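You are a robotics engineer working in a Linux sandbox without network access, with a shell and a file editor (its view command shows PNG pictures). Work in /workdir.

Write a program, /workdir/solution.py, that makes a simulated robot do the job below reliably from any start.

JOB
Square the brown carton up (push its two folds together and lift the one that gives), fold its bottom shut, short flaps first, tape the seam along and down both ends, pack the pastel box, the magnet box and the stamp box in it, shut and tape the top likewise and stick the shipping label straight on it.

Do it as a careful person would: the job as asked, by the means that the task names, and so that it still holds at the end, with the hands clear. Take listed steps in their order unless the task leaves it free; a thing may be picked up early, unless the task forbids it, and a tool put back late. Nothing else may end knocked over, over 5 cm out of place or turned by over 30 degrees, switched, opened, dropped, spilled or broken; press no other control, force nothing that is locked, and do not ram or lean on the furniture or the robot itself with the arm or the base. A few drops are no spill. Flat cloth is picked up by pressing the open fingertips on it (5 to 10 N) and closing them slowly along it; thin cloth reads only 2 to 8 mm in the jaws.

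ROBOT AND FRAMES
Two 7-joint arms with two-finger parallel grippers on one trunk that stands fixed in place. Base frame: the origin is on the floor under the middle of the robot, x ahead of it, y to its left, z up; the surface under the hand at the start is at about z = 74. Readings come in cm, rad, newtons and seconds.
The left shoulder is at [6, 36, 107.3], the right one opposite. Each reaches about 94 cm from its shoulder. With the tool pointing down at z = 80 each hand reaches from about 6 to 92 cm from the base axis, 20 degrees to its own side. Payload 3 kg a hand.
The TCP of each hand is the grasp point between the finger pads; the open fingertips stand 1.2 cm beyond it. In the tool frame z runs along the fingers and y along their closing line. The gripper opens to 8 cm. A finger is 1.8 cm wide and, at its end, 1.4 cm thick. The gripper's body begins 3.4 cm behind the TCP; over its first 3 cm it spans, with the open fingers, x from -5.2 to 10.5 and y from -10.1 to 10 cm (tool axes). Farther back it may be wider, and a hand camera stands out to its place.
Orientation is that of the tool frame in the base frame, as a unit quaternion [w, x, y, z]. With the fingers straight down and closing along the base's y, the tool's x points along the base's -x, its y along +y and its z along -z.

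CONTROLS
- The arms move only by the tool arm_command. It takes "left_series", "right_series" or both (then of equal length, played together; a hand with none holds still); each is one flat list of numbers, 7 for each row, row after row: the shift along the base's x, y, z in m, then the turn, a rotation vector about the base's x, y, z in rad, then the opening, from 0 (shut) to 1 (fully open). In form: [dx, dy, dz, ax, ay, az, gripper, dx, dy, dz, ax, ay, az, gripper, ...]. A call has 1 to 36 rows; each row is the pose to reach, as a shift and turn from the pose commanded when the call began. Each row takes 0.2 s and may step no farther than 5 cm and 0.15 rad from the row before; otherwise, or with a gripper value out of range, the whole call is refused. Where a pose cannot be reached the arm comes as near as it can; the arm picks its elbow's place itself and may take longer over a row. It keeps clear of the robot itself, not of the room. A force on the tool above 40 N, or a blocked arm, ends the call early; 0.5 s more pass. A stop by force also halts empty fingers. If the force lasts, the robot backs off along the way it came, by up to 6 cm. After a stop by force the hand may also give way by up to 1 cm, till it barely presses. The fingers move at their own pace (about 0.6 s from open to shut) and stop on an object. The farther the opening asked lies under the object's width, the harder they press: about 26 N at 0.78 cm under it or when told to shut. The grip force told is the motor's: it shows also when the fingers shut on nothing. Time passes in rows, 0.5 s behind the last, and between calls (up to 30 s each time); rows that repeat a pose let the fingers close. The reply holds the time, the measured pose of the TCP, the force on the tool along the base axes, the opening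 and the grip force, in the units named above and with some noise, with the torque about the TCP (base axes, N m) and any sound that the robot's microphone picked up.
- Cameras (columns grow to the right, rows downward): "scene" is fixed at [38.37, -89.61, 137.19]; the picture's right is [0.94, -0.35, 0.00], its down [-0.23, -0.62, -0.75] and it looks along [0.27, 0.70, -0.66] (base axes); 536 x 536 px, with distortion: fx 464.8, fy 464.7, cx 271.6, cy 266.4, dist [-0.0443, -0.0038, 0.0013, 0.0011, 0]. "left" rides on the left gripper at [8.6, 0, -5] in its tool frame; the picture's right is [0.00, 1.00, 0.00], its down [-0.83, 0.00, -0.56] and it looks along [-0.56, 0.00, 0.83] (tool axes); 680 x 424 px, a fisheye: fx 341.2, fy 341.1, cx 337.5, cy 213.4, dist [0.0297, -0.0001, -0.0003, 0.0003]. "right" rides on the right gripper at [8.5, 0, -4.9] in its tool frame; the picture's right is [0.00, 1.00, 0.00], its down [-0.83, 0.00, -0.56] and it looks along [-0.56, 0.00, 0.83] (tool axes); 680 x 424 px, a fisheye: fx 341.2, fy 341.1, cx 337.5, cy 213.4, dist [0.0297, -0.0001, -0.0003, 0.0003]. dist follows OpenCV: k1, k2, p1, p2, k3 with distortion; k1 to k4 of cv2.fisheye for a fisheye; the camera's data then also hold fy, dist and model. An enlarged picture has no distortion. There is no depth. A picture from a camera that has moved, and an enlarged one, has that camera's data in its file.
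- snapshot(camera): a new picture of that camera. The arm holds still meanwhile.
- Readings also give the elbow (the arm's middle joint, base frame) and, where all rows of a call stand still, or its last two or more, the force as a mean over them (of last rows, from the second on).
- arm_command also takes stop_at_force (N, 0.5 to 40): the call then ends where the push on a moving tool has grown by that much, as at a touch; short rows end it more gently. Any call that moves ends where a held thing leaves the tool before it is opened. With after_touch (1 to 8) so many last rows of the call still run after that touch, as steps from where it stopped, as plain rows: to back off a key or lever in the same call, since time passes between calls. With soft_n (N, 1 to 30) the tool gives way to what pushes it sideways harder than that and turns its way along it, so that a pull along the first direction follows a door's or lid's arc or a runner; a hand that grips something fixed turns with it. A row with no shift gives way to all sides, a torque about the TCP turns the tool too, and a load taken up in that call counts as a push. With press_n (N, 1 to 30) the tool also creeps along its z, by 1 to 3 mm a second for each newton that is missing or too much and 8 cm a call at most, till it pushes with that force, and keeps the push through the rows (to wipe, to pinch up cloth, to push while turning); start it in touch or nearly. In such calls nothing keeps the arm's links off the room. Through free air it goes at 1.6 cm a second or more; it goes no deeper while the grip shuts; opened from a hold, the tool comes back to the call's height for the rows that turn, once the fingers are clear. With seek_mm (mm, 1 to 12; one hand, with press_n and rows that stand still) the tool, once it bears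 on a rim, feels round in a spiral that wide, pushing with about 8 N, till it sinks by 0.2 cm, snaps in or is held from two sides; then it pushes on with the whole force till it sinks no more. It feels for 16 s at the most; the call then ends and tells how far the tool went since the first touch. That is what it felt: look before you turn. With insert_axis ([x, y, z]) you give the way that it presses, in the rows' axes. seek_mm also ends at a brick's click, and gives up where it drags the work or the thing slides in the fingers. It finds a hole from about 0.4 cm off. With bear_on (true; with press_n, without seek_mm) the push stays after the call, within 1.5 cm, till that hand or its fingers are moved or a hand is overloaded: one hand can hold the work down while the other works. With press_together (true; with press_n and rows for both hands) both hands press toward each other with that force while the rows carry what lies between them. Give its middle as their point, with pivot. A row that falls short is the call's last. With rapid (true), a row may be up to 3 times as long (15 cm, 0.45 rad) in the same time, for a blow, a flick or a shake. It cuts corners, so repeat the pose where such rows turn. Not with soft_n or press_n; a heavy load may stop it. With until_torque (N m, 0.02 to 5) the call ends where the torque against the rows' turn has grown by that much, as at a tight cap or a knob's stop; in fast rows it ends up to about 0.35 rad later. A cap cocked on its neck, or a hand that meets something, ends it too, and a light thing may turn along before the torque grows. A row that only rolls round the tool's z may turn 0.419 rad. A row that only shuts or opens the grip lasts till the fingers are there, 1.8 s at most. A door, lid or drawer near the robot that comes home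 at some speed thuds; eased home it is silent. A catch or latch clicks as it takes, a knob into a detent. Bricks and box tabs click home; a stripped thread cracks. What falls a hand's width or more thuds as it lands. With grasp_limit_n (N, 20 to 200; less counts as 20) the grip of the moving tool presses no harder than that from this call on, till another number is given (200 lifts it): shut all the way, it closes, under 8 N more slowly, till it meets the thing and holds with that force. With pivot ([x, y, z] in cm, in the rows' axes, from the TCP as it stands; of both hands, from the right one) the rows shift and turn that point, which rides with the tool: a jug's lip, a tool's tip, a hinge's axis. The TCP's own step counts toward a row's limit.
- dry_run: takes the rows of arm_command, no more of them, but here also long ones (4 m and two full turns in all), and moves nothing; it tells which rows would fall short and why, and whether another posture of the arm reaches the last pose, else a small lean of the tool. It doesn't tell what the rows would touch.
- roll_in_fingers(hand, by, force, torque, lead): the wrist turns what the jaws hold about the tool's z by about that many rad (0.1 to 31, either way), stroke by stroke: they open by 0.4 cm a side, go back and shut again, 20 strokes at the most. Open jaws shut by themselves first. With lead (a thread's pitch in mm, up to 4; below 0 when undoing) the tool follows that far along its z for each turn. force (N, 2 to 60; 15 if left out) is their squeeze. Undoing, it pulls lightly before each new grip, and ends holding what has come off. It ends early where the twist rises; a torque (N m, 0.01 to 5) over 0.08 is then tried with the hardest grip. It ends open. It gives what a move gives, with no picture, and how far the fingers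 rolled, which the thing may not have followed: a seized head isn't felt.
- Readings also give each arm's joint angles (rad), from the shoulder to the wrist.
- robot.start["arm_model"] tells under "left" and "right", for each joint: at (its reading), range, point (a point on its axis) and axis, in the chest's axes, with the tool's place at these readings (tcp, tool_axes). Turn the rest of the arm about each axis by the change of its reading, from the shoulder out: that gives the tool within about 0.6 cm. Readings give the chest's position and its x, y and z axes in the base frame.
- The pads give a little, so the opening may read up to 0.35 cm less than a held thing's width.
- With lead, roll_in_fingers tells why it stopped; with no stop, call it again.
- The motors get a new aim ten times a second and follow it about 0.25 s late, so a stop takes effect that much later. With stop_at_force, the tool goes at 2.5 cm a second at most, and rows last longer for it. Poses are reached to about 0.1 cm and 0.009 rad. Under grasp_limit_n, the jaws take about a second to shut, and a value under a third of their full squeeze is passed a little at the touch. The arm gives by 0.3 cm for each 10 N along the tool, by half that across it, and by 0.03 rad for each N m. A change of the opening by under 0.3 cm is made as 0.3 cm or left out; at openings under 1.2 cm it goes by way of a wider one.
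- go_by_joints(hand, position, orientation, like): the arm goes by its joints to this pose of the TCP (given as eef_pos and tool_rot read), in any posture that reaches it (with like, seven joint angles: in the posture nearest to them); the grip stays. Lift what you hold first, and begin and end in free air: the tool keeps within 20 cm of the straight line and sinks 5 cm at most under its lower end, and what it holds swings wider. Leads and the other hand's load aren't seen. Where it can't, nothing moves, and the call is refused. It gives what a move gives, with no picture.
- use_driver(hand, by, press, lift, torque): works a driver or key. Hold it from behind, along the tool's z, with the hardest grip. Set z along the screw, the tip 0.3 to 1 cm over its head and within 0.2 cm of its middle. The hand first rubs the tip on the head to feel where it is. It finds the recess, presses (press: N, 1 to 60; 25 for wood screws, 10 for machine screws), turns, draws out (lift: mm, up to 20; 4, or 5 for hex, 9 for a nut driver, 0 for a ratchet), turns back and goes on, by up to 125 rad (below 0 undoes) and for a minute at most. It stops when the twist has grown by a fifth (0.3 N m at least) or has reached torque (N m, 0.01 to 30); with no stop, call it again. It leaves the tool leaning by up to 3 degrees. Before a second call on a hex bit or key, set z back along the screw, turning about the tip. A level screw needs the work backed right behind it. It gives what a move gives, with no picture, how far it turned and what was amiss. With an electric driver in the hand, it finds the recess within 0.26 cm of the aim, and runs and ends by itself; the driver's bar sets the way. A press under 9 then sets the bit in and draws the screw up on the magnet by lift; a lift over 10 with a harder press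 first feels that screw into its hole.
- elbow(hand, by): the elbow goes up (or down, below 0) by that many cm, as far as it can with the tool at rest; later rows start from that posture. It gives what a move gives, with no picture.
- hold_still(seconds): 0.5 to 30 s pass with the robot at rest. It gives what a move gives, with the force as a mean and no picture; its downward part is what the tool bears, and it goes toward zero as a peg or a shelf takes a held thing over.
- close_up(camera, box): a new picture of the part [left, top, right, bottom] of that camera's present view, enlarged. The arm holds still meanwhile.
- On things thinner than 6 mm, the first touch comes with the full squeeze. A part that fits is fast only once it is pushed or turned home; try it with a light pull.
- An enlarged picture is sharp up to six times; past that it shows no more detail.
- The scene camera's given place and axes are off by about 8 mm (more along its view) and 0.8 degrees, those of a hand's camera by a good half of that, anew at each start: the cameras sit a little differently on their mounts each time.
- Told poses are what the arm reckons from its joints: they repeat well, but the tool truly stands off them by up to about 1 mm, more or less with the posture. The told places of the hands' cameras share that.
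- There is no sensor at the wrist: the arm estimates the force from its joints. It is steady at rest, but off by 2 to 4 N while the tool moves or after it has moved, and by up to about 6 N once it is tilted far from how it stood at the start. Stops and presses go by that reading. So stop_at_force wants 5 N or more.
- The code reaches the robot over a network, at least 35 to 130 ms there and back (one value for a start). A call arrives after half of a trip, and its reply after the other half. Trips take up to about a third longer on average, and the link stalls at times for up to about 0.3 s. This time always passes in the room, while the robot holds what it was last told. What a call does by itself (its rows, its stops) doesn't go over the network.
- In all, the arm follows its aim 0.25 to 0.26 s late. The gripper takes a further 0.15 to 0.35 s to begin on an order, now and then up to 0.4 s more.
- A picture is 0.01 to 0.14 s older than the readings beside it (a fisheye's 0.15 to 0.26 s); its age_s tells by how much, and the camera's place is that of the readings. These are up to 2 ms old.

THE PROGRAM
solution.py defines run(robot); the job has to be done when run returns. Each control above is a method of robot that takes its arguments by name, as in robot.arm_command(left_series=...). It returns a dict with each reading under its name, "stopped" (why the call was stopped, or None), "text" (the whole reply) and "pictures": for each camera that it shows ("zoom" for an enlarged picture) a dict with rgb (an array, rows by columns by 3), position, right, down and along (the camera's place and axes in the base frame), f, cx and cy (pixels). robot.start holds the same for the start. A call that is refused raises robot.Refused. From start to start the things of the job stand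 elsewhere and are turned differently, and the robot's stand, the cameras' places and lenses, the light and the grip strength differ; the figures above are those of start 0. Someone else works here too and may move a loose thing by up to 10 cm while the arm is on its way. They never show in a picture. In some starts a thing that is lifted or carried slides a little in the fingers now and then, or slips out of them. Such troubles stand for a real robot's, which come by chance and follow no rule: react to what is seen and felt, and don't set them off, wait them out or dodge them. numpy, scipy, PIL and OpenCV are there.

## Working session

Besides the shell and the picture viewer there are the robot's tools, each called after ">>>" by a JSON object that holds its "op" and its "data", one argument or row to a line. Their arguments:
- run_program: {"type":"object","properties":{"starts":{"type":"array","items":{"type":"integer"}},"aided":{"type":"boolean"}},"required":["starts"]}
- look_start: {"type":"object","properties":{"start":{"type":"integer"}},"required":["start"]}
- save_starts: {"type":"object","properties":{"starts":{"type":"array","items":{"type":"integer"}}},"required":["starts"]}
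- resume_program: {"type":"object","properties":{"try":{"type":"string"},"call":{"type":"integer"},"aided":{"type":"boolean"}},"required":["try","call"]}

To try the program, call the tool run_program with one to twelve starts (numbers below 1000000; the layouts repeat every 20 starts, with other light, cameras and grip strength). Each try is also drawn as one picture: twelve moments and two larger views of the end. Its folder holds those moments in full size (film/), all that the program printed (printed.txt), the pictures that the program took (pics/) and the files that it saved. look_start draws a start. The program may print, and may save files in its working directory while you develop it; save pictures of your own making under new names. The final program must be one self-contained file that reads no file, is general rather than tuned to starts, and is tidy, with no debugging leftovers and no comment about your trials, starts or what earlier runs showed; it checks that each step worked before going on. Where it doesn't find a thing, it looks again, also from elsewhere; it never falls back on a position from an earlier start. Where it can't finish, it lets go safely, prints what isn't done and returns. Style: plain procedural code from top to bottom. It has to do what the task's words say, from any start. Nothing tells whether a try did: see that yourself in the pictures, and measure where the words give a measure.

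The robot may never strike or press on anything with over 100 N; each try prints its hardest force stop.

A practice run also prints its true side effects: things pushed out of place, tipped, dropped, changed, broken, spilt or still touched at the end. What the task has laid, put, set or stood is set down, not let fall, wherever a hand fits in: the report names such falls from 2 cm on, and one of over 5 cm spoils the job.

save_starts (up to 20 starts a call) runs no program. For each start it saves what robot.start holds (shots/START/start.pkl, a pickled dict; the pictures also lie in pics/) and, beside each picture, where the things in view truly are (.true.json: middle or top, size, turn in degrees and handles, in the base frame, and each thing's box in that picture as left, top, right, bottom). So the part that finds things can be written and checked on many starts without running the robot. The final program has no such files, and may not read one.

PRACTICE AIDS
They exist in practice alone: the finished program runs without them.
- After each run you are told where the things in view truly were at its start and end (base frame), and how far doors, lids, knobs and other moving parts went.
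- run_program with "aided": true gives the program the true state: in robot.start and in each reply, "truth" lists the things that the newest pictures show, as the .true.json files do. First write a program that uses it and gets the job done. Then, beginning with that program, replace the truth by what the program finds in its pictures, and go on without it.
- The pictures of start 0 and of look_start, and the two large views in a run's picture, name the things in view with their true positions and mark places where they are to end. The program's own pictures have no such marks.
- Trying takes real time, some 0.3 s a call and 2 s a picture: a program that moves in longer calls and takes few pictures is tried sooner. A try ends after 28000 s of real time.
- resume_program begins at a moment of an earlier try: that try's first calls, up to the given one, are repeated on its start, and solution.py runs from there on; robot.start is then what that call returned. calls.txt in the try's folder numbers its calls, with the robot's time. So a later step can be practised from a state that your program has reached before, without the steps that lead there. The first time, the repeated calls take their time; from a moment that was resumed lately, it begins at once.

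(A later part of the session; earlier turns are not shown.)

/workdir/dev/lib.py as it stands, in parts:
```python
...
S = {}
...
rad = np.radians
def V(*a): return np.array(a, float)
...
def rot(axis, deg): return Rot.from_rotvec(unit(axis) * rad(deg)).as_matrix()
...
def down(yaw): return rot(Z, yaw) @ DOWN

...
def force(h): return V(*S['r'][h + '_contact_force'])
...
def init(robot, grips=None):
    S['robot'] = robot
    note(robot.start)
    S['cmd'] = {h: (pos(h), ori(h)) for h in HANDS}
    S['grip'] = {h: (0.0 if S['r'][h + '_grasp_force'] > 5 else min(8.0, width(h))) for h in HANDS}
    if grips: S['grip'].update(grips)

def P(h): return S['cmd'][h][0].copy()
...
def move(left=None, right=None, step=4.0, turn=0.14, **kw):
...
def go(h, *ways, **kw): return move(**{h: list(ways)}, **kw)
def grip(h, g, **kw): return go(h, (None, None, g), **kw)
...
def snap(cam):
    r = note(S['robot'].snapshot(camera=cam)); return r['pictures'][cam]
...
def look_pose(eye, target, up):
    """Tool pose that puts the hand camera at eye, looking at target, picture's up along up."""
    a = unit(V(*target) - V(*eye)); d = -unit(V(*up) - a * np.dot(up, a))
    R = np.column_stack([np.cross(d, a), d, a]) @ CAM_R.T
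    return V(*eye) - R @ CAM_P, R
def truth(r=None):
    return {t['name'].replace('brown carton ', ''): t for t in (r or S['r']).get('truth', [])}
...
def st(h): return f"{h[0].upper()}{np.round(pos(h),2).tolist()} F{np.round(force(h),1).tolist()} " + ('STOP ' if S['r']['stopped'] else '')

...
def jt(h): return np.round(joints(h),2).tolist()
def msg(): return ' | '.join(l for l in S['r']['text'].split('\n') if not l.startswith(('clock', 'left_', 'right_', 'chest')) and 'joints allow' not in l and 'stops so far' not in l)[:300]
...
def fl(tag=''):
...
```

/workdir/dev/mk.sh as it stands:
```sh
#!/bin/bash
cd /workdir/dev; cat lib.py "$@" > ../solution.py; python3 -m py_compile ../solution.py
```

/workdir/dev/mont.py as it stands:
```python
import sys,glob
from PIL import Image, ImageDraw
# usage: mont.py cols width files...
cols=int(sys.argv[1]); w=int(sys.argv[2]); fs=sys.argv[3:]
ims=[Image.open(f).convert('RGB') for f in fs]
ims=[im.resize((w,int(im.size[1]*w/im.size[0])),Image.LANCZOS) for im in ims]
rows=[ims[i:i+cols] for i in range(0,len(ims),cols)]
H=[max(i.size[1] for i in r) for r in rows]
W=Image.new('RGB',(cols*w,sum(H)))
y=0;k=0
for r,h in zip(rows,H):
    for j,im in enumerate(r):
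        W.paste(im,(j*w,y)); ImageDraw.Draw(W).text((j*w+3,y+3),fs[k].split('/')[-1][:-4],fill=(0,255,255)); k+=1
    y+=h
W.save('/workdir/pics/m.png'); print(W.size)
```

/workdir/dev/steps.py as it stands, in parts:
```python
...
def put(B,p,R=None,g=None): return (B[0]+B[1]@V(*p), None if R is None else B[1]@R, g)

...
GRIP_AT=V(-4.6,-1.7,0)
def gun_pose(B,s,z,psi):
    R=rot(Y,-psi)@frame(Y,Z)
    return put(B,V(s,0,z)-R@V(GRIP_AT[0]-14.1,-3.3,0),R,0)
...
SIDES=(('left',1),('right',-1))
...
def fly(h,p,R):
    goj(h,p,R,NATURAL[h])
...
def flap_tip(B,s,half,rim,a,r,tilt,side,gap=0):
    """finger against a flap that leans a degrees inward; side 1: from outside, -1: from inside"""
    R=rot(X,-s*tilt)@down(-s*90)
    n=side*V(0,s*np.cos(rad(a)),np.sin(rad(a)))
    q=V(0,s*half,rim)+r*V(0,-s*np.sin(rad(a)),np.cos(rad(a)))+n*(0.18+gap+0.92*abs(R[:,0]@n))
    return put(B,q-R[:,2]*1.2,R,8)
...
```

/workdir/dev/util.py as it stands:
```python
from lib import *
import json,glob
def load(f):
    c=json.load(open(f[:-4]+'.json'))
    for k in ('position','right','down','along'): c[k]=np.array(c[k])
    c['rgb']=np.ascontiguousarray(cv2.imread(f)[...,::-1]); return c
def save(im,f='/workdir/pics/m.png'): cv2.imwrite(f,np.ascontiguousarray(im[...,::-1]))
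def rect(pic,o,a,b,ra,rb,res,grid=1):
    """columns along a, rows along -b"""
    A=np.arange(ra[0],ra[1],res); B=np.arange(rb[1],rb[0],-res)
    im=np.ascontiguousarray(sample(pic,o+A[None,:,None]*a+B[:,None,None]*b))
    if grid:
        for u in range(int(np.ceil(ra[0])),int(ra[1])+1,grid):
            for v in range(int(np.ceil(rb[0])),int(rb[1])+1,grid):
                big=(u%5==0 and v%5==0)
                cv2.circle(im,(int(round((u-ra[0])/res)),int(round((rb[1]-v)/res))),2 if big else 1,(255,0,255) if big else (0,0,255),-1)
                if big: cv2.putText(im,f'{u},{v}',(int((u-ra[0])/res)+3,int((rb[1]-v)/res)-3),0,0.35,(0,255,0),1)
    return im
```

>>> {"op": "resume_program", "data": {
  "try": "038_start12",
  "call": 262,
  "aided": true
}}

```text
start 12: the program crashed; ended at 638 s after 51 calls; force stops 0; side effects: none; picture: runs/039_start12/film.png
truly, at the start (base frame, cm): brown carton middle [45.3, -21.1, 74.2], turned -91.0 degrees; pastel box middle [35.9, 8.7, 75.3], turned -77.0 degrees; brown carton inside top [40.8, -21.0, 81.8], turned -91.0 degrees; magnet box middle [46.0, -1.3, 75.6], turned 80.0 degrees; stamp box middle [59.0, -2.4, 75.8], turned 85.0 degrees; shipping label middle [51.2, 12.8, 81.5], turned -90.0 degrees; brown carton back top flap middle [53.8, -36.3, 75.1], turned to 0.0 degrees (shut 90.0, open 0.0); brown carton back wall middle [44.9, -36.1, 75.1], turned to 178.0 degrees (shut 90.0, open 0.0); carton leaflet middle [76.6, -24.3, 87.3], turned -90.0 degrees; brown carton right wall middle [44.9, -39.6, 74.4], turned to 2.0 degrees (shut 90.0, open 0.0); brown carton front top flap middle [54.1, -21.3, 74.2], turned to 0.0 degrees (shut 90.0, open 0.0); brown carton left top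 flap middle [53.8, -17.8, 74.8], turned to 0.0 degrees (shut 90.0, open 0.0); label feeder middle [53.8, 12.8, 77.7], turned -90.0 degrees; brown carton left wall middle [45.3, -17.6, 74.8], turned to 2.0 degrees (shut 90.0, open 0.0); brown carton back bottom flap middle [36.1, -35.9, 75.1], turned to 0.0 degrees (shut 90.0, open 0.0); brown carton right bottom flap middle [36.4, -39.4, 74.4], turned to -0.0 degrees (shut 90.0, open 0.0)
truly, at the end (base frame, cm): brown carton middle [58.3, -31.2, 79.2], turned -155.0 degrees; pastel box middle [55.2, -24.5, 75.6], turned 115.0 degrees; brown carton inside top [55.0, -24.2, 74.8], turned -155.0 degrees; magnet box middle [55.2, -23.6, 78.5], turned -62.0 degrees; stamp box middle [55.6, -26.2, 81.9], turned -67.0 degrees; shipping label middle [51.2, 12.8, 81.5], turned -90.0 degrees; brown carton back top flap middle [53.1, -20.8, 84.3], turned to 90.5 degrees (shut 90.0, open 0.0); red tape gun middle [48.3, -60.5, 76.9], turned 11.0 degrees; brown carton back wall middle [51.5, -17.4, 79.2], turned to 91.0 degrees (shut 90.0, open 0.0); brown carton left top flap middle [61.5, -21.1, 83.6], turned to 94.1 degrees (shut 90.0, open 0.0); brown carton front top flap middle [56.6, -27.7, 84.3], turned to 90.4 degrees (shut 90.0, open 0.0); brown carton right top flap middle [48.2, -27.4, 83.5], turned to 95.7 degrees (shut 90.0, open 0.0); brown carton left wall middle [65.0, -19.4, 79.2], turned to 89.0 degrees (shut 90.0, open 0.0); brown carton back bottom flap middle [53.1, -20.8, 74.2], turned to 90.0 degrees (shut 90.0, open 0.0); brown carton left bottom flap middle [61.5, -21.1, 74.5], turned to 89.7 degrees (shut 90.0, open 0.0); brown carton right wall middle [44.8, -29.1, 79.2], turned to 89.0 degrees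 (shut 90.0, open 0.0)
truly, parts that move: brown carton back top flap turns from 90 (shut) to 0 (open) degrees: 0 at the start, -71.6 to 90.6 on the way, 90.5 at the end; brown carton back wall turns from 90 (shut) to 0 (open) degrees: 178 at the start, 91 to 178 on the way, 91 at the end; brown carton right wall turns from 90 (shut) to 0 (open) degrees: 2 at the start, 2 to 89 on the way, 89 at the end; brown carton front top flap turns from 90 (shut) to 0 (open) degrees: 0 at the start, -69.8 to 90.5 on the way, 90.4 at the end; brown carton left top flap turns from 90 (shut) to 0 (open) degrees: 0 at the start, -9.8 to 158.6 on the way, 94.1 at the end; brown carton left wall turns from 90 (shut) to 0 (open) degrees: 2 at the start, 2 to 89 on the way, 89 at the end; brown carton back bottom flap turns from 90 (shut) to 0 (open) degrees: 0 at the start, 0 to 90 on the way, 90 at the end; brown carton right bottom flap turns from 90 (shut) to 0 (open) degrees: -0 at the start, -0 to 89.8 on the way, 89.7 at the end
96,88,87 
hold 4 c[52.1, -24.0, 0.0] y18 th89 b:90,90,90,90 t:94,96,38,35 
later c[52.1, -24.0, 0.0] y18 th89 b:90,90,90,90 t:94,96,38,35 
L[51.15, -20.83, 86.24] F[2.5, -1.8, 6.1] R[53.26, -27.22, 86.04] F[-1.0, 2.7, 5.0]  c[52.1, -24.0, -0.0] y18 th89 b:90,90,90,90 t:94,96,89,86 
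hold 8 c[52.1, -24.0, 0.0] y18 th89 b:90,90,90,90 t:94,96,39,35 
later c[52.1, -24.0, 0.0] y18 th89 b:90,90,90,90 t:94,96,39,35 
L[51.11, -20.84, 86.18] F[3.4, -2.6, 5.5] R[53.28, -27.25, 86.08] F[0.8, 1.8, 5.9]  c[52.1, -24.0, -0.0] y18 th89 b:90,90,90,90 t:94,96,89,87 
hold 16 c[52.2, -24.0, 0.0] y18 th89 b:90,90,90,90 t:94,96,39,36 
later c[52.2, -24.0, 0.0] y18 th89 b:90,90,90,90 t:94,96,39,36 
33.9
 c[52.4, -25.4, -0.0] y25 th89 b:90,90,90,90 t:94,96,81,68 
L[46.93, -25.47, 85.94] F[1.3, -1.3, 11.5] taken c[52.4, -25.4, -0.0] y25 th89 b:90,90,90,90 t:94,96,90,90 
  (14.5, 13, 5) F-2,-3 ;  (11.6, 13, 5) F4,-3 heard: rip;  (11.6, 17, 5) F2,-4 heard: rip;  (9, 18.9, 10) F-0,4 heard: rip;  (4, 18.9, 15) F1,4 heard: rip, rip; c[52.4, -25.4, -0.0] y25 th89 b:90,90,90,90 t:94,96,90,91 
 nopose b:90,90,90,90 t:94,96,90,91 
L[52.0, -16.98, 85.88] F[1.8, -1.6, 10.1]  nopose b:90,90,90,90 t:94,96,90,91 
  (-4, 18.9, 20) F-0,6 heard: rip;  (-10.5, 18.9, 30) F-0,2 heard: snap;  (-12.4, 18.7, 62) F-2,-3 ;  (-12.9, 14.6, 62) F-12,11 ;  (-12.5, 13.4, 58) F-13,10 ;  (-13.3, 13.4, 58) F-2,-2 ;  (-13.8, 13.4, 22) F-2,-4 ;  (-18, 30, 22) F-1,-4 ;Traceback (most recent call last):
  File "<frozen runpy>", line 203, in _run_module_as_main
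  File "<frozen runpy>", line 88, in _run_code
  File "solution.py", line 368, in run
    p,R=look_pose(B[0]+B[1]@V(-22,0,30),B[0]+Z*8,Z); fly('right',p,R); snap('right')
                                                     ~~~^^^^^^^^^^^^^
  File "solution.py", line 260, in fly
    goj(h,p,R,NATURAL[h])
    ~~~^^^^^^^^^^^^^^^^^^
  File "solution.py", line 143, in goj
    r = note(S['robot'].go_by_joints(hand=h, position=[float(v) for v in p], orientation=[float(v) for v in R_quat(R)], **kw))
             ~~~~~~~~~~~~~~~~~~~~~~~^^^^^^^^^^^^^^^^^^^^^^^^^^^^^^^^^^^^^^^^^^^^^^^^^^^^^^^^^^^^^^^^^^^^^^^^^^^^^^^^^^^^^^^^^
    return self._answer()
           ~~~~~~~~~~~~^^
Refused: it found no way there; nothing moved
```

```bash
cd /workdir; ls runs/039_start12/film runs/039_start12/pics | tr '\n' ' '; cat runs/039_start12/calls.txt | tail -52 | tr '\n' ';' | cut -c1-1800
```

```text
runs/039_start12/film: 00_423s.png 01_447s.png 02_471s.png 03_484s.png 04_500s.png 05_514s.png 06_530s.png 07_552s.png 08_568s.png 09_601s.png 10_634s.png 11_638s.png  runs/039_start12/pics: 329_scene.json 329_scene.png 334_scene.json 334_scene.png 336_scene.json 336_scene.png 340_scene.json 340_scene.png 342_scene.json 342_scene.png 346_scene.json 346_scene.png 348_scene.json 348_scene.png 358_scene.json 358_scene.png 364_scene.json 364_scene.png 261 473.0 s snapshot;262 473.1 s snapshot;263 474.2 s arm_command;264 477.2 s arm_command;265 481.8 s hold_still;266 484.4 s arm_command;267 484.5 s snapshot;268 500.1 s hold_still;269 500.2 s snapshot;270 503.3 s arm_command;271 511.9 s hold_still;272 514.3 s arm_command;273 514.4 s snapshot;274 530.1 s hold_still;275 530.2 s snapshot;276 533.2 s arm_command;277 549.8 s hold_still;278 552.2 s arm_command;279 552.3 s snapshot;280 568.0 s hold_still;281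 568.1 s snapshot;282 569.5 s arm_command;283 573.4 s go_by_joints;284 575.2 s arm_command;285 576.6 s arm_command;286 578.3 s arm_command;287 581.5 s arm_command;288 583.3 s arm_command;289 585.4 s arm_command;290 586.6 s arm_command;291 586.7 s snapshot;292 592.7 s arm_command;293 594.2 s arm_command;294 595.8 s arm_command;295 598.2 s arm_command;296 600.6 s arm_command;297 600.7 s snapshot;298 603.7 s arm_command;299 605.0 s arm_command;300 608.2 s arm_command;301 611.4 s arm_command;302 615.7 s arm_command;303 617.6 s arm_command;304 618.6 s arm_command;305 619.4 s arm_command;306 623.1 s arm_command;307 625.9 s arm_command;308 627.5 s arm_command;309 633.6 s arm_command;310 635.4 s arm_command;311 636.4 s arm_command;312 638.2 s arm_command;
```

View /workdir/runs/039_start12/film.png

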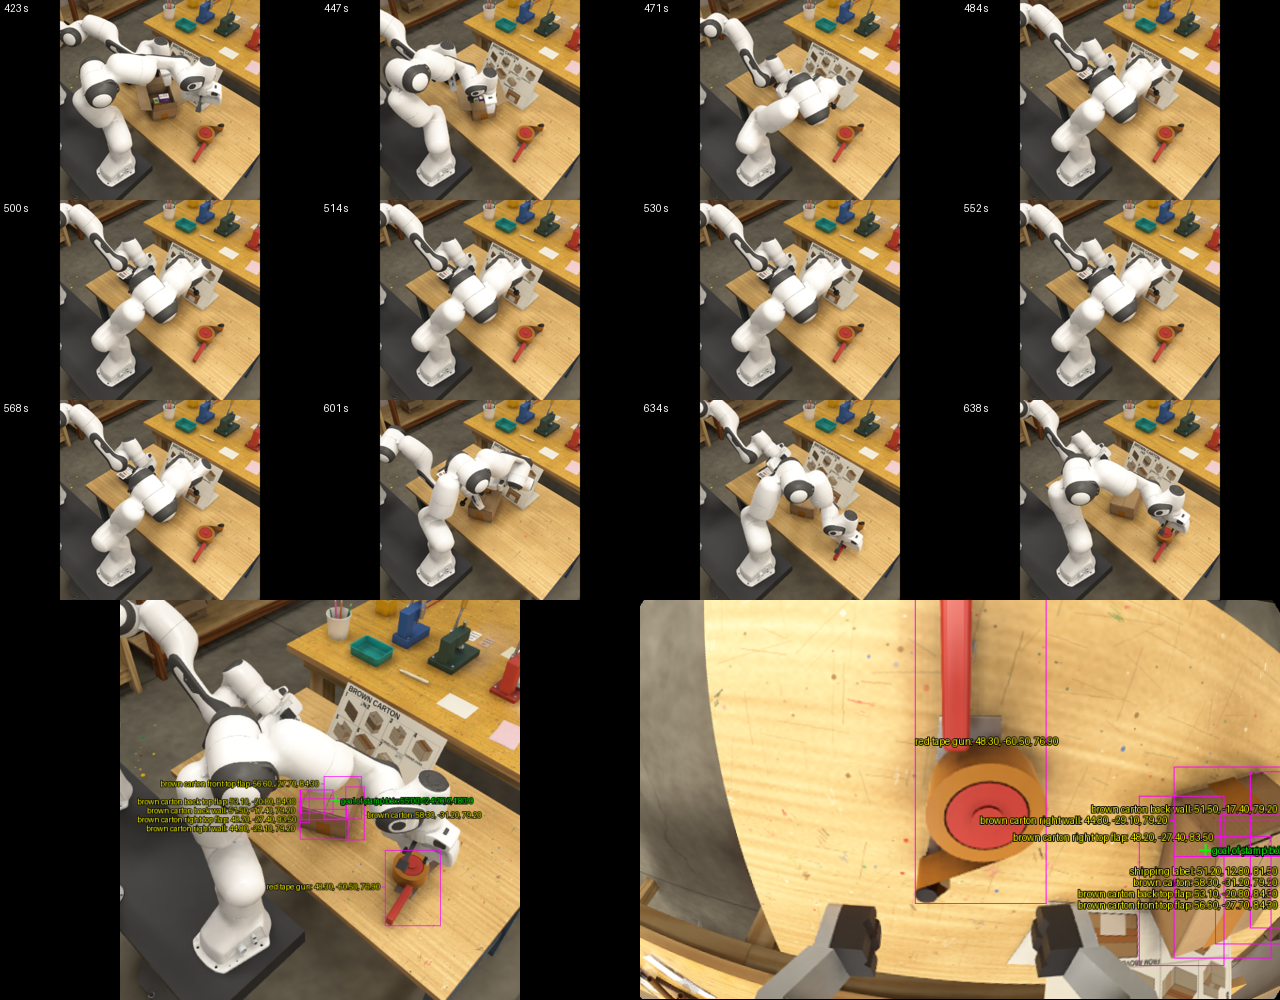

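```bash
cd /workdir/dev; cat > e31.py <<'EOF'
def run(robot):
    init(robot,{'left':8,'right':5})
    c=V(55,-24.2,84)
    go('left',(V(45,15,112),down(0)))
    for eye in (c+V(-14,-6,22),c+V(0,-3,26)):
        p,R=look_pose(eye,c,-X if eye[0]>50 else V(-1,0,-0.0)); 
        try: fly('right',p,R); snap('right')
        except Exception as e: print(e)
    p,R=look_pose(c+V(-8,20,14),c,Y); 
    fly('right',V(45,-55,110),down(0))
    fly('left',p,R); snap('left'); snap('scene')
EOF
./mk.sh steps.py e31.py
```

```text
(no output)
```

>>> {"op": "resume_program", "data": {
  "try": "039_start12",
  "call": 312
}}

```text
start 12: the program ran to its end; ended at 655 s after 9 calls; force stops 0; side effects: none; picture: runs/040_start12/film.png
truly, at the start (base frame, cm): brown carton middle [45.3, -21.1, 74.2], turned -91.0 degrees; pastel box middle [35.9, 8.7, 75.3], turned -77.0 degrees; brown carton inside top [40.8, -21.0, 81.8], turned -91.0 degrees; magnet box middle [46.0, -1.3, 75.6], turned 80.0 degrees; stamp box middle [59.0, -2.4, 75.8], turned 85.0 degrees; shipping label middle [51.2, 12.8, 81.5], turned -90.0 degrees; brown carton back top flap middle [53.8, -36.3, 75.1], turned to 0.0 degrees (shut 90.0, open 0.0); brown carton back wall middle [44.9, -36.1, 75.1], turned to 178.0 degrees (shut 90.0, open 0.0); carton leaflet middle [76.6, -24.3, 87.3], turned -90.0 degrees; brown carton right wall middle [44.9, -39.6, 74.4], turned to 2.0 degrees (shut 90.0, open 0.0); brown carton front top flap middle [54.1, -21.3, 74.2], turned to 0.0 degrees (shut 90.0, open 0.0); brown carton left top flap middle [53.8, -17.8, 74.8], turned to 0.0 degrees (shut 90.0, open 0.0); label feeder middle [53.8, 12.8, 77.7], turned -90.0 degrees; brown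 carton left wall middle [45.3, -17.6, 74.8], turned to 2.0 degrees (shut 90.0, open 0.0); brown carton back bottom flap middle [36.1, -35.9, 75.1], turned to 0.0 degrees (shut 90.0, open 0.0); brown carton right bottom flap middle [36.4, -39.4, 74.4], turned to -0.0 degrees (shut 90.0, open 0.0)
truly, at the end (base frame, cm): brown carton middle [39.7, -23.4, 79.2], turned 164.0 degrees; magnet box middle [42.5, -15.6, 78.5], turned -103.0 degrees; stamp box middle [41.7, -16.3, 81.9], turned -111.0 degrees; shipping label middle [51.2, 12.8, 81.5], turned -90.0 degrees; brown carton back top flap middle [43.2, -10.7, 87.4], turned to 35.9 degrees (shut 90.0, open 0.0); brown carton left top flap middle [48.8, -18.1, 83.6], turned to 94.2 degrees (shut 90.0, open 0.0); brown carton front top flap middle [39.4, -24.4, 88.0], turned to -15.9 degrees (shut 90.0, open 0.0); brown carton left wall middle [52.5, -19.1, 79.2], turned to 89.1 degrees (shut 90.0, open 0.0); brown carton back wall middle [43.8, -8.6, 79.2], turned to 90.9 degrees (shut 90.0, open 0.0); brown carton right top flap middle [34.7, -13.9, 83.5], turned to 95.6 degrees (shut 90.0, open 0.0); brown carton left bottom flap middle [48.8, -18.1, 74.5], turned to 89.7 degrees (shut 90.0, open 0.0); brown carton right wall middle [31.0, -12.9, 79.2], turned to 89.1 degrees (shut 90.0, open 0.0); label feeder middle [53.8, 12.8, 77.7], turned -90.0 degrees; carton leaflet middle [77.9, -24.1, 87.3], turned -91.0 degrees; red tape gun middle [49.9, -60.1, 76.9], turned 11.0 degrees
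truly, parts that move: brown carton back top flap turns from 90 (shut) to 0 (open) degrees: 0 at the start, 0 to 87.4 on the way, 35.9 at the end; brown carton back wall turns from 90 (shut) to 0 (open) degrees: 178 at the start, 90.9 to 178 on the way, 90.9 at the end; brown carton right wall turns from 90 (shut) to 0 (open) degrees: 2 at the start, 2 to 89.1 on the way, 89.1 at the end; brown carton front top flap turns from 90 (shut) to 0 (open) degrees: 0 at the start, -70.5 to 90.4 on the way, -15.9 at the end; brown carton left top flap turns from 90 (shut) to 0 (open) degrees: 0 at the start, 0 to 94.2 on the way, 94.2 at the end; brown carton left wall turns from 90 (shut) to 0 (open) degrees: 2 at the start, 2 to 89.1 on the way, 89.1 at the end; brown carton back bottom flap turns from 90 (shut) to 0 (open) degrees: 0 at the start, 0 to 90 on the way, 90 at the end; brown carton right bottom flap turns from 90 (shut) to 0 (open) degrees: -0 at the start, -0 to 89.7 on the way, 89.7 at the end
```

```bash
cd /workdir; ls runs/040_start12/film runs/040_start12/pics | tr '\n' ' '; cat runs/040_start12/calls.txt | tail -12 | tr '\n' ';' | cut -c1-1800; cat runs/040_start12/printed.txt; python3 dev/mont.py 2 600 runs/040_start12/pics/*.png
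```

```text
runs/040_start12/film: 00_473s.png 01_500s.png 02_500s.png 03_530s.png 04_568s.png 05_568s.png 06_599s.png 07_599s.png 08_634s.png 09_655s.png 10_655s.png 11_655s.png  runs/040_start12/pics: 389_right.json 389_right.png 391_right.json 391_right.png 394_left.json 394_left.png 395_scene.json 395_scene.png 310 636.2 s arm_command;311 637.4 s arm_command;312 639.2 s arm_command;313 642.0 s arm_command;314 644.1 s go_by_joints;315 644.2 s snapshot;316 646.8 s go_by_joints;317 646.9 s snapshot;318 649.4 s go_by_joints;319 654.4 s go_by_joints;320 654.5 s snapshot;321 654.6 s snapshot;
(1200, 974)
```

View /workdir/pics/m.png

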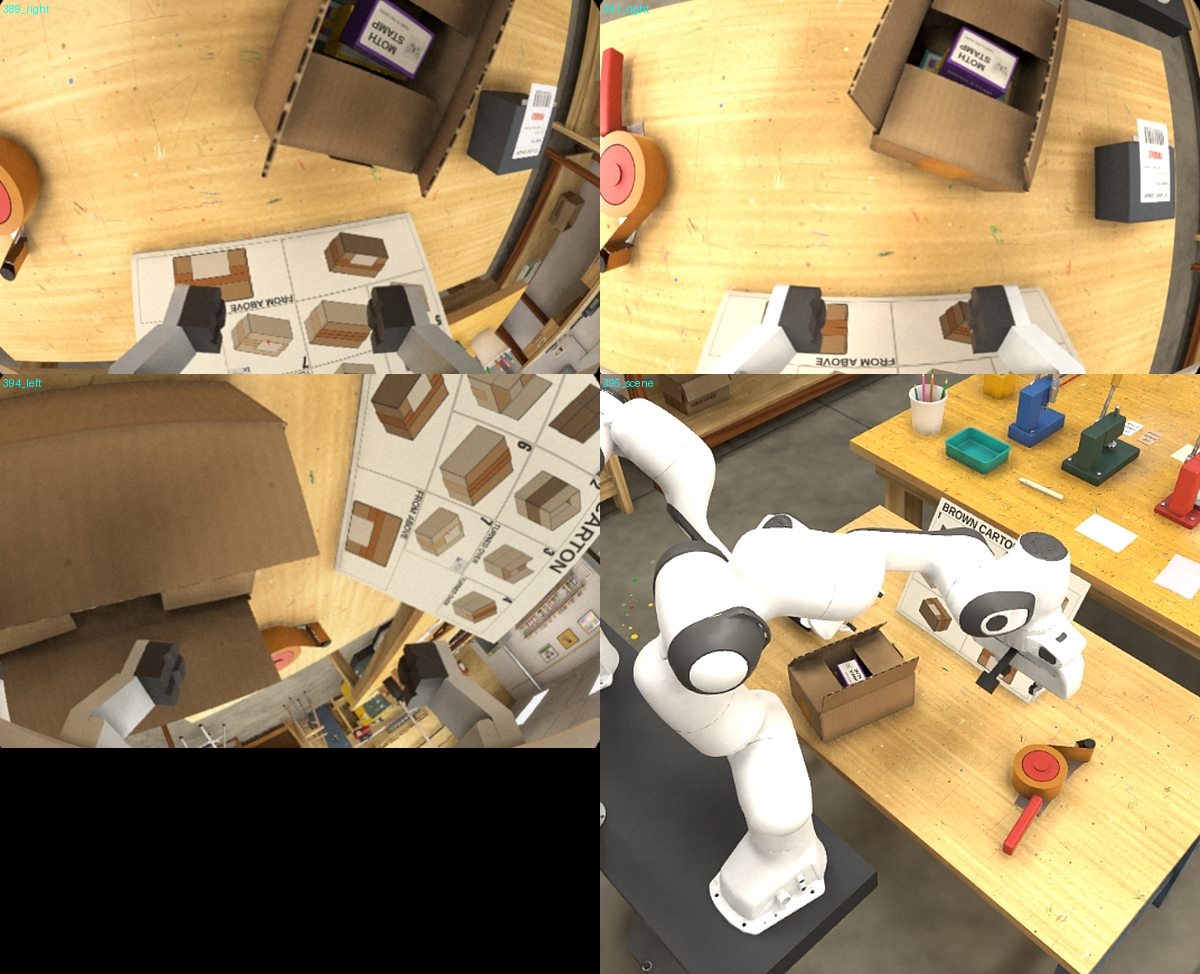

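```bash
cd /workdir/dev; cat > e32.py <<'EOF'
def press_to(h,f):
    for k in range(4):
        d=f-force(h)[2]
        if d<3: break
        go(h,(P(h)-Z*min(0.4,d*0.025),))
def run(robot):
    init(robot,{'left':8,'right':8})
    B=(V(52.2,-24.0,74),rot(Z,18)); S['uref']=B[1][:,0]; rim=10.3; snap('scene'); fl()
    c=V(48.1,-60.5,76.9); g=c+rot(Z,11)@GRIP_AT
    go('right',(P('right')+V(0,-10,12),))
    dz=-7.4
    def hold(z,s=-5,a=45,t=30):
        RH=rot(Z,a)@rot(X,-t)@down(-90)
        return put(B,V(s,0,z+dz+0.92*np.sin(rad(t)))-RH[:,2]*1.2,RH,8)
    go('left',(P('left')+Z*8,)); fly('left',*hold(28,0,90,20)[:2]); print(jt('left'))
    go('left',hold(18.0,0,90,20),step=1.5); snap('scene'); fl(st('left'))
    go('left',hold(18.0),step=1.5); fl(st('left'))
    go('left',hold(17.4),step=0.5); press_to('left',22); fl(st('left')+msg())
    fly('right',g+Z*22,down(11)); go('right',(g,None,6)); grip('right',0); print(S['r']['right_grasp_force'])
    go('right',(g+Z*3,),step=0.7); go('right',(g+Z*28,),step=2)
    def run_to(*a,step=0.8,turn=0.06):
        go('right',*[gun_pose(B,s,z+dz,p) for s,z,p in a],step=step,turn=turn)
        F=B[1].T@force('right')
        print(' ',a[-1],f"F{F[0]:.0f},{F[2]:.0f}",msg()[:30],end=';')
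        return 'snap' in msg()
    run_to((16,26,5),(14.5,13,5),step=2.5,turn=0.1)
    run_to((11.6,13,5)); run_to((11.6,17,5)); run_to((11.5,18.5,5),(10.8,18.9,5),(9,18.9,10)); run_to((4,18.9,15)); snap('scene'); fl()
    RS=rot(X,-45)@down(-90)
    def side(z): return put(B,V(2,6,z+dz+0.65)-RS[:,2]*1.2,RS,8)
    go('left',hold(22),side(23),side(18.6),step=2); fl(); go('left',side(17.4),step=0.5); press_to('left',25); fl(st('left')+msg())
    run_to((-4,18.9,20)); snap('left'); run_to((-10.5,18.9,30)); snap('left'); run_to((-11.3,19,45),(-12,18.7,58),(-12.4,18.7,62)); run_to((-12.9,17.8,62),(-12.9,14.6,62)); run_to((-12.5,13.4,58)); run_to((-13.3,13.4,58))
    run_to((-13.8,13.4,22)); run_to((-18,14,22),(-18,30,22),step=2,turn=0.12)
    go('left',(P('left')+V(0,8,14),))
    go('right',(g+Z*24,down(11)),(g+Z*2,),step=3,turn=0.1)
    go('right',(g-Z*0.5,),step=0.5,stop_at_force=6); grip('right',5); go('right',(g+Z*20,))
    go('left',(V(45,15,112),down(0)))
    c=B[0]+Z*9
    for eye in (c+V(-22,-6,20),c+V(16,0,24)):
        p,R=look_pose(eye,c,-X); 
        try: fly('right',p,R); snap('right')
        except Exception as e: print(e)
    fly('right',V(45,-55,110),down(0)); snap('scene'); fl(); print(list(truth()))
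EOF
./mk.sh steps.py e32.py
```

```text
(no output)
```

>>> {"op": "resume_program", "data": {
  "try": "038_start12",
  "call": 262,
  "aided": true
}}

```text
start 12: the program ran to its end; ended at 562 s after 49 calls; force stops 0; side effects: none; picture: runs/041_start12/film.png
truly, at the start (base frame, cm): brown carton middle [45.3, -21.1, 74.2], turned -91.0 degrees; pastel box middle [35.9, 8.7, 75.3], turned -77.0 degrees; brown carton inside top [40.8, -21.0, 81.8], turned -91.0 degrees; magnet box middle [46.0, -1.3, 75.6], turned 80.0 degrees; stamp box middle [59.0, -2.4, 75.8], turned 85.0 degrees; shipping label middle [51.2, 12.8, 81.5], turned -90.0 degrees; brown carton back top flap middle [53.8, -36.3, 75.1], turned to 0.0 degrees (shut 90.0, open 0.0); brown carton back wall middle [44.9, -36.1, 75.1], turned to 178.0 degrees (shut 90.0, open 0.0); carton leaflet middle [76.6, -24.3, 87.3], turned -90.0 degrees; brown carton right wall middle [44.9, -39.6, 74.4], turned to 2.0 degrees (shut 90.0, open 0.0); brown carton front top flap middle [54.1, -21.3, 74.2], turned to 0.0 degrees (shut 90.0, open 0.0); brown carton left top flap middle [53.8, -17.8, 74.8], turned to 0.0 degrees (shut 90.0, open 0.0); label feeder middle [53.8, 12.8, 77.7], turned -90.0 degrees; brown carton left wall middle [45.3, -17.6, 74.8], turned to 2.0 degrees (shut 90.0, open 0.0); brown carton back bottom flap middle [36.1, -35.9, 75.1], turned to 0.0 degrees (shut 90.0, open 0.0); brown carton right bottom flap middle [36.4, -39.4, 74.4], turned to -0.0 degrees (shut 90.0, open 0.0)
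truly, at the end (base frame, cm): brown carton middle [50.9, -32.8, 79.2], turned -173.0 degrees; shipping label middle [51.2, 12.8, 81.5], turned -90.0 degrees; red tape gun middle [48.1, -60.5, 76.9], turned 11.0 degrees; label feeder middle [53.8, 12.8, 77.7], turned -90.0 degrees; brown carton front top flap middle [50.5, -29.0, 84.3], turned to 90.5 degrees (shut 90.0, open 0.0); brown carton right top flap middle [42.6, -26.0, 83.5], turned to 96.1 degrees (shut 90.0, open 0.0); brown carton left top flap middle [57.3, -24.4, 83.6], turned to 94.1 degrees (shut 90.0, open 0.0); brown carton right wall middle [38.8, -26.5, 79.2], turned to 89.0 degrees (shut 90.0, open 0.0); brown carton back top flap middle [49.3, -21.4, 84.3], turned to 90.6 degrees (shut 90.0, open 0.0)
truly, parts that move: brown carton back top flap turns from 90 (shut) to 0 (open) degrees: 0 at the start, 0 to 90.6 on the way, 90.6 at the end; brown carton back wall turns from 90 (shut) to 0 (open) degrees: 178 at the start, 91 to 178 on the way, 91 at the end; brown carton right wall turns from 90 (shut) to 0 (open) degrees: 2 at the start, 2 to 89 on the way, 89 at the end; brown carton front top flap turns from 90 (shut) to 0 (open) degrees: 0 at the start, 0 to 90.6 on the way, 90.5 at the end; brown carton left top flap turns from 90 (shut) to 0 (open) degrees: 0 at the start, 0 to 94.1 on the way, 94.1 at the end; brown carton left wall turns from 90 (shut) to 0 (open) degrees: 2 at the start, 2 to 89 on the way, 89 at the end; brown carton back bottom flap turns from 90 (shut) to 0 (open) degrees: 0 at the start, 0 to 90.1 on the way, 90 at the end; brown carton right bottom flap turns from 90 (shut) to 0 (open) degrees: -0 at the start, -0 to -0 on the way, -0 at the end
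 c[52.2, -24.0, 0.0] y18 th89 b:?,?,90,? t:?,?,34,31 
[1.7, 1.11, -1.16, 1.31, 0.71, 1.13, 0.97]
L[51.8, -24.24, 86.58] F[0.4, -1.3, 12.8]  c[52.2, -24.0, -0.0] y18 th89 b:?,?,90,? t:?,?,79,80 
L[47.17, -25.18, 86.47] F[5.2, 0.2, 6.0]  c[50.0, -25.1, 0.0] y7 th89 b:?,?,90,? t:?,?,84,83 
L[47.14, -25.21, 85.91] F[1.8, 3.0, 19.2]  c[50.0, -25.1, 0.0] y7 th89 b:?,?,90,? t:?,?,90,91 
33.9
  (14.5, 13, 5) F-3,-3 ;  (11.6, 13, 5) F-1,-3 ;  (11.6, 17, 5) F-2,-5 ;  (9, 18.9, 10) F1,0 ;  (4, 18.9, 15) F-0,4 ; c[50.0, -25.2, 0.0] y7 th89 b:?,?,90,? t:?,96,90,91 
 c[50.0, -25.2, 0.0] y7 th89 b:?,?,90,? t:?,96,89,91 
L[52.03, -17.07, 85.79] F[-0.4, -1.0, 22.5]  c[50.0, -25.2, 0.0] y7 th89 b:?,?,90,? t:?,96,89,91 
  (-4, 18.9, 20) F-1,4 heard: rip, rip;  (-10.5, 18.9, 30) F-2,4 heard: rip, rip;  (-12.4, 18.7, 62) F-1,3 heard: rip;  (-12.9, 14.6, 62) F-2,7 heard: rip;  (-12.5, 13.4, 58) F-4,6 heard: rip;  (-13.3, 13.4, 58) F-0,6 ;  (-13.8, 13.4, 22) F-3,16 heard: rip;  (-18, 30, 22) F-3,-3 heard: rip, snap;it found no way there; nothing moved
 c[49.9, -25.1, -0.0] y7 th89 b:?,?,?,? t:94,96,90,91 
['brown carton', 'shipping label', 'red tape gun', 'label feeder', 'front top flap', 'right top flap', 'left top flap', 'right wall', 'back top flap']
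```

```bash
cd /workdir; ls runs/041_start12/pics | tr '\n' ' '; python3 dev/mont.py 2 600 runs/041_start12/pics/*_left.png runs/041_start12/pics/*_right.png $(ls runs/041_start12/pics/*_scene.png | tail -1)
```

```text
330_scene.json 330_scene.png 331_scene.json 331_scene.png 336_scene.json 336_scene.png 353_scene.json 353_scene.png 361_left.json 361_left.png 363_left.json 363_left.png 378_right.json 378_right.png 381_scene.json 381_scene.png (1200, 974)
```

View /workdir/pics/m.png

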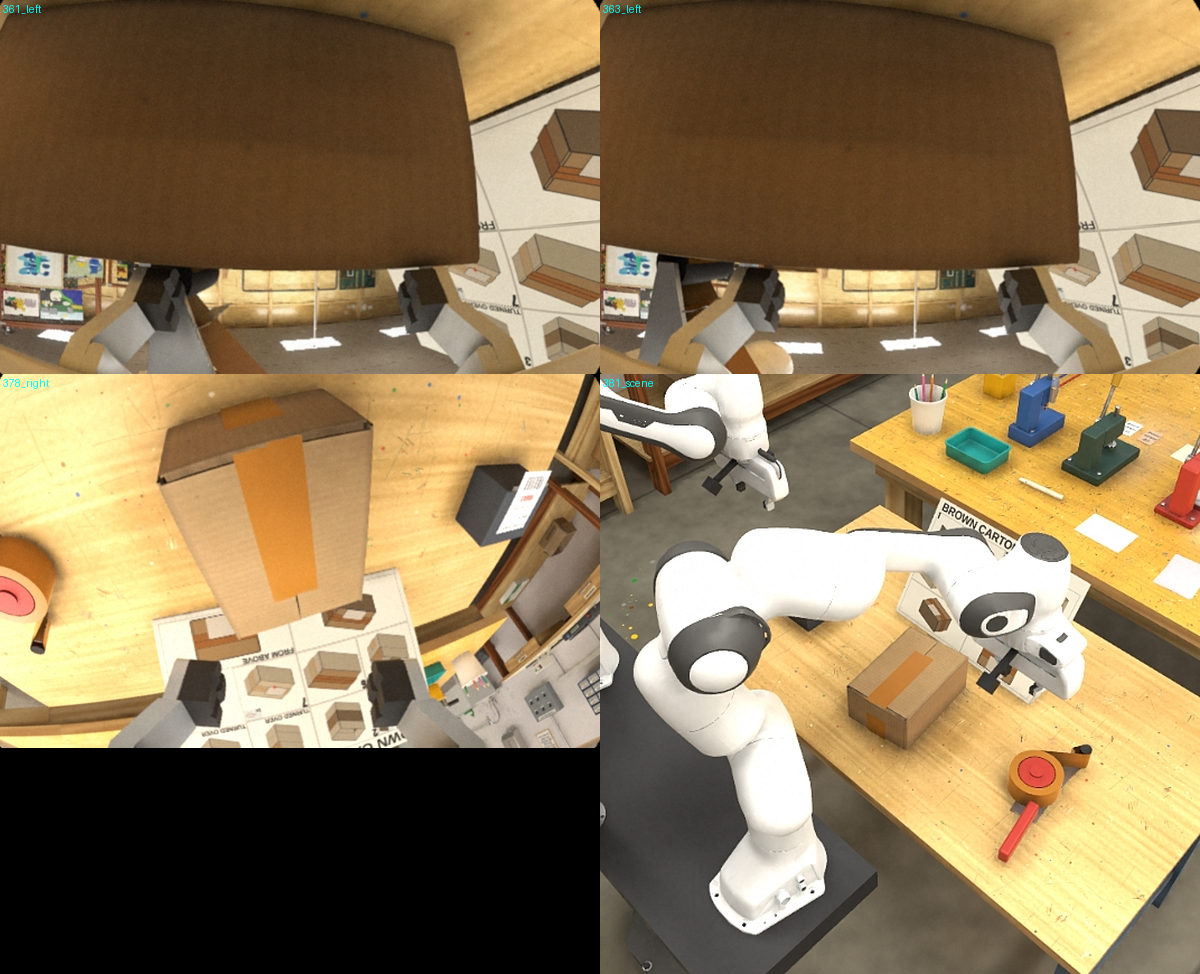

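```bash
cd /workdir/dev; cat >> steps.py <<'EOF'
def press_to(h,f):
    for k in range(4):
        d=f-force(h)[2]
        if d<3: break
        go(h,(P(h)-Z*min(0.4,d*0.025),))
def hold_pose(B,top,s,v,dz,a=45,t=30):
    RH=rot(Z,a)@rot(X,-t)@down(-90)
    return put(B,V(s,v,top+dz+0.92*np.sin(rad(t)))-RH[:,2]*1.2,RH,8)
def handover(B,top,a0):
    rim=top-0.2; W={}
    Bs=(B[0]+B[1][:,0]*4.5,B[1])
    for h,s in SIDES:
        def tip(a,r,gap=0): return flap_tip(Bs,s,7.67,rim,a,r,30,1,gap)
        W[h]=[tip(a0-10,11,3),tip(a0-10,5.5,1)]+[tip(a,5.7-a/100) for a in np.linspace(a0,90,6)]
    move(**{h:W[h][:1] for h in W}); move(**{h:W[h][1:] for h in W},step=1.5); fl(st('left')+st('right'))
    press_to('right',14)
    go('left',flap_tip(Bs,1,7.67,rim,45,5,30,1,3),hold_pose(B,top,-4,3,10)); snap('scene'); fl(st('left')+st('right'))
    go('left',hold_pose(B,top,-5,2.5,4.5),hold_pose(B,top,-5,0.8,2),hold_pose(B,top,-5,0,0.6),step=1.2); fl(st('left')+st('right'))
    go('left',hold_pose(B,top,-5,0,-0.3),step=0.5); press_to('left',22)
    go('right',(P('right')+Z*3,),(P('right')-B[1][:,1]*10+Z*14,)); snap('scene'); fl(st('left')+st('right'))
def tape(B,top):
    dz=top-17.88
    def run_to(*a,step=0.8,turn=0.06):
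        go('right',*[gun_pose(B,s,z+dz,p) for s,z,p in a],step=step,turn=turn)
        F=B[1].T@force('right')
        print(' ',a[-1],f"F{F[0]:.0f},{F[2]:.0f}",msg()[:30],end=';')
        return 'snap' in msg()
    run_to((16,26,5),(14.5,13,5),step=2.5,turn=0.1)
    run_to((11.6,13,5)); run_to((11.6,17,5)); run_to((11.5,18.5,5),(10.8,18.9,5),(9,18.9,10)); run_to((4,18.9,15))
    go('left',hold_pose(B,top,-5,0,4),hold_pose(B,top,2,6,5,0,45),hold_pose(B,top,2,6,0.7,0,45),step=2); go('left',hold_pose(B,top,2,6,-0.4,0,45),step=0.5); press_to('left',25); snap('scene'); fl(st('left')+msg())
    run_to((-4,18.9,20)); run_to((-10.5,18.9,30)); run_to((-11.3,19,45),(-12,18.7,58),(-12.4,18.7,62)); run_to((-12.9,17.8,62),(-12.9,14.6,62)); run_to((-12.5,13.4,58)); run_to((-13.3,13.4,58))
    run_to((-13.8,13.4,22)); run_to((-18,14,22),(-18,30,22),step=2,turn=0.12)
    go('left',(P('left')+V(0,8,14),))
EOF
cat > e33.py <<'EOF'
def run(robot):
    init(robot,{'left':8,'right':8})
    B=(V(52.2,-24.0,74),rot(Z,18)); S['uref']=B[1][:,0]; snap('scene'); fl()
    c=V(48.1,-60.5,76.9); g=c+rot(Z,11)@GRIP_AT
    handover(B,10.5,30)
    fly('right',g+Z*22,down(11)); go('right',(g,None,6)); grip('right',0)
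    go('right',(g+Z*3,),step=0.7); go('right',(g+Z*28,),step=2)
    tape(B,10.5)
    go('right',(g+Z*24,down(11)),(g+Z*2,),step=3,turn=0.1)
    go('right',(g-Z*0.5,),step=0.5,stop_at_force=6); grip('right',5); go('right',(g+Z*20,))
    go('left',(V(45,15,112),down(0)))
    c=B[0]+Z*9
    p,R=look_pose(c+V(-22,-6,20),c,-X); fly('right',p,R); snap('right')
    fly('right',V(45,-55,110),down(0)); snap('scene'); fl()
EOF
./mk.sh steps.py e33.py
```

```text
(no output)
```

>>> {"op": "resume_program", "data": {
  "try": "038_start12",
  "call": 262,
  "aided": true
}}

```text
start 12: the program ran to its end; ended at 565 s after 49 calls; force stops 0; side effects: none; picture: runs/042_start12/film.png
truly, at the start (base frame, cm): brown carton middle [45.3, -21.1, 74.2], turned -91.0 degrees; pastel box middle [35.9, 8.7, 75.3], turned -77.0 degrees; brown carton inside top [40.8, -21.0, 81.8], turned -91.0 degrees; magnet box middle [46.0, -1.3, 75.6], turned 80.0 degrees; stamp box middle [59.0, -2.4, 75.8], turned 85.0 degrees; shipping label middle [51.2, 12.8, 81.5], turned -90.0 degrees; brown carton back top flap middle [53.8, -36.3, 75.1], turned to 0.0 degrees (shut 90.0, open 0.0); brown carton back wall middle [44.9, -36.1, 75.1], turned to 178.0 degrees (shut 90.0, open 0.0); carton leaflet middle [76.6, -24.3, 87.3], turned -90.0 degrees; brown carton right wall middle [44.9, -39.6, 74.4], turned to 2.0 degrees (shut 90.0, open 0.0); brown carton front top flap middle [54.1, -21.3, 74.2], turned to 0.0 degrees (shut 90.0, open 0.0); brown carton left top flap middle [53.8, -17.8, 74.8], turned to 0.0 degrees (shut 90.0, open 0.0); label feeder middle [53.8, 12.8, 77.7], turned -90.0 degrees; brown carton left wall middle [45.3, -17.6, 74.8],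 turned to 2.0 degrees (shut 90.0, open 0.0); brown carton back bottom flap middle [36.1, -35.9, 75.1], turned to 0.0 degrees (shut 90.0, open 0.0); brown carton right bottom flap middle [36.4, -39.4, 74.4], turned to -0.0 degrees (shut 90.0, open 0.0)
truly, at the end (base frame, cm): brown carton middle [54.7, -31.3, 79.2], turned -162.0 degrees; shipping label middle [51.2, 12.8, 81.5], turned -90.0 degrees; red tape gun middle [48.2, -60.5, 76.9], turned 11.0 degrees; label feeder middle [53.8, 12.8, 77.7], turned -90.0 degrees; brown carton front top flap middle [53.5, -27.7, 84.3], turned to 90.5 degrees (shut 90.0, open 0.0); brown carton right top flap middle [45.1, -26.3, 83.5], turned to 95.8 degrees (shut 90.0, open 0.0); brown carton right wall middle [41.5, -27.5, 79.2], turned to 89.0 degrees (shut 90.0, open 0.0); brown carton back top flap middle [50.9, -20.4, 84.3], turned to 90.6 degrees (shut 90.0, open 0.0); brown carton left top flap middle [59.2, -21.8, 83.6], turned to 94.7 degrees (shut 90.0, open 0.0)
truly, parts that move: brown carton back top flap turns from 90 (shut) to 0 (open) degrees: 0 at the start, 0 to 90.6 on the way, 90.6 at the end; brown carton back wall turns from 90 (shut) to 0 (open) degrees: 178 at the start, 91 to 178 on the way, 91 at the end; brown carton right wall turns from 90 (shut) to 0 (open) degrees: 2 at the start, 2 to 89 on the way, 89 at the end; brown carton front top flap turns from 90 (shut) to 0 (open) degrees: 0 at the start, 0 to 90.6 on the way, 90.5 at the end; brown carton left top flap turns from 90 (shut) to 0 (open) degrees: 0 at the start, 0 to 94.7 on the way, 94.7 at the end; brown carton left wall turns from 90 (shut) to 0 (open) degrees: 2 at the start, 2 to 89 on the way, 89 at the end; brown carton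 back bottom flap turns from 90 (shut) to 0 (open) degrees: 0 at the start, 0 to 0 on the way, 0 at the end; brown carton right bottom flap turns from 90 (shut) to 0 (open) degrees: -0 at the start, -0 to -0 on the way, -0 at the end
 c[52.2, -24.0, 0.0] y18 th89 b:?,?,90,? t:?,?,34,31 
L[55.42, -19.48, 86.32] F[2.4, -1.8, 5.9] R[57.56, -25.82, 86.11] F[-1.2, 1.4, 5.3]  c[52.2, -24.0, -0.0] y18 th89 b:?,?,90,? t:?,?,88,85 
L[46.87, -22.18, 96.07] F[2.3, -0.8, -0.9] R[57.58, -25.82, 85.92] F[-1.0, 3.7, 11.8]  c[52.2, -24.0, -0.0] y18 th89 b:?,?,90,? t:?,96,90,32 
L[46.8, -25.3, 86.71] F[-0.8, 1.8, 3.0] R[57.59, -25.82, 85.92] F[-2.1, 2.6, 12.4]  c[52.2, -24.0, -0.0] y18 th89 b:?,?,90,? t:?,96,90,80 
L[46.83, -25.39, 85.91] F[-3.4, 5.8, 20.6] R[60.67, -35.39, 99.56] F[-1.3, 0.5, 0.8]  c[52.2, -24.0, 0.0] y18 th89 b:?,?,90,? t:?,?,91,91 
  (14.5, 13, 5) F-3,-3 ;  (11.6, 13, 5) F3,-3 heard: rip;  (11.6, 17, 5) F3,-4 heard: rip;  (9, 18.9, 10) F-0,4 heard: rip, rip;  (4, 18.9, 15) F-1,4 heard: rip;L[52.1, -17.02, 85.92] F[-0.5, -0.7, 22.1] taken c[52.2, -24.0, 0.0] y18 th89 b:?,?,90,? t:?,96,91,91 
  (-4, 18.9, 20) F-0,4 heard: rip, rip, rip;  (-10.5, 18.9, 30) F-1,3 heard: rip, rip;  (-12.4, 18.7, 62) F-3,-4 ;  (-12.9, 14.6, 62) F-3,-3 ;  (-12.5, 13.4, 58) F-8,-1 heard: rip;  (-13.3, 13.4, 58) F-2,-4 ;  (-13.8, 13.4, 22) F-2,-3 ;  (-18, 30, 22) F-3,-3 heard: snap; c[52.2, -24.0, -0.0] y18 th89 b:?,?,?,? t:95,96,90,91
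```

```bash
cd /workdir; ls runs/042_start12/pics | tr '\n' ' '; tail -3 runs/042_start12/calls.txt; python3 - <<'EOF'
import sys; sys.path.insert(0,'dev')
from util import *
import glob
r=load(sorted(glob.glob('runs/042_start12/pics/*_right.png'))[-1]); s=load(sorted(glob.glob('runs/042_start12/pics/*_scene.png'))[-1])
a=cv2.resize(r['rgb'][0:300,150:500],None,fx=2,fy=2,interpolation=cv2.INTER_CUBIC); b=cv2.resize(s['rgb'][200:350,200:375],None,fx=4,fy=4,interpolation=cv2.INTER_CUBIC)
save(np.hstack([a,b]))
EOF
```

```text
330_scene.json 330_scene.png 331_scene.json 331_scene.png 337_scene.json 337_scene.png 345_scene.json 345_scene.png 362_scene.json 362_scene.png 379_right.json 379_right.png 381_scene.json 381_scene.png 309 561.8 s snapshot
310 564.5 s go_by_joints
311 564.6 s snapshot
```

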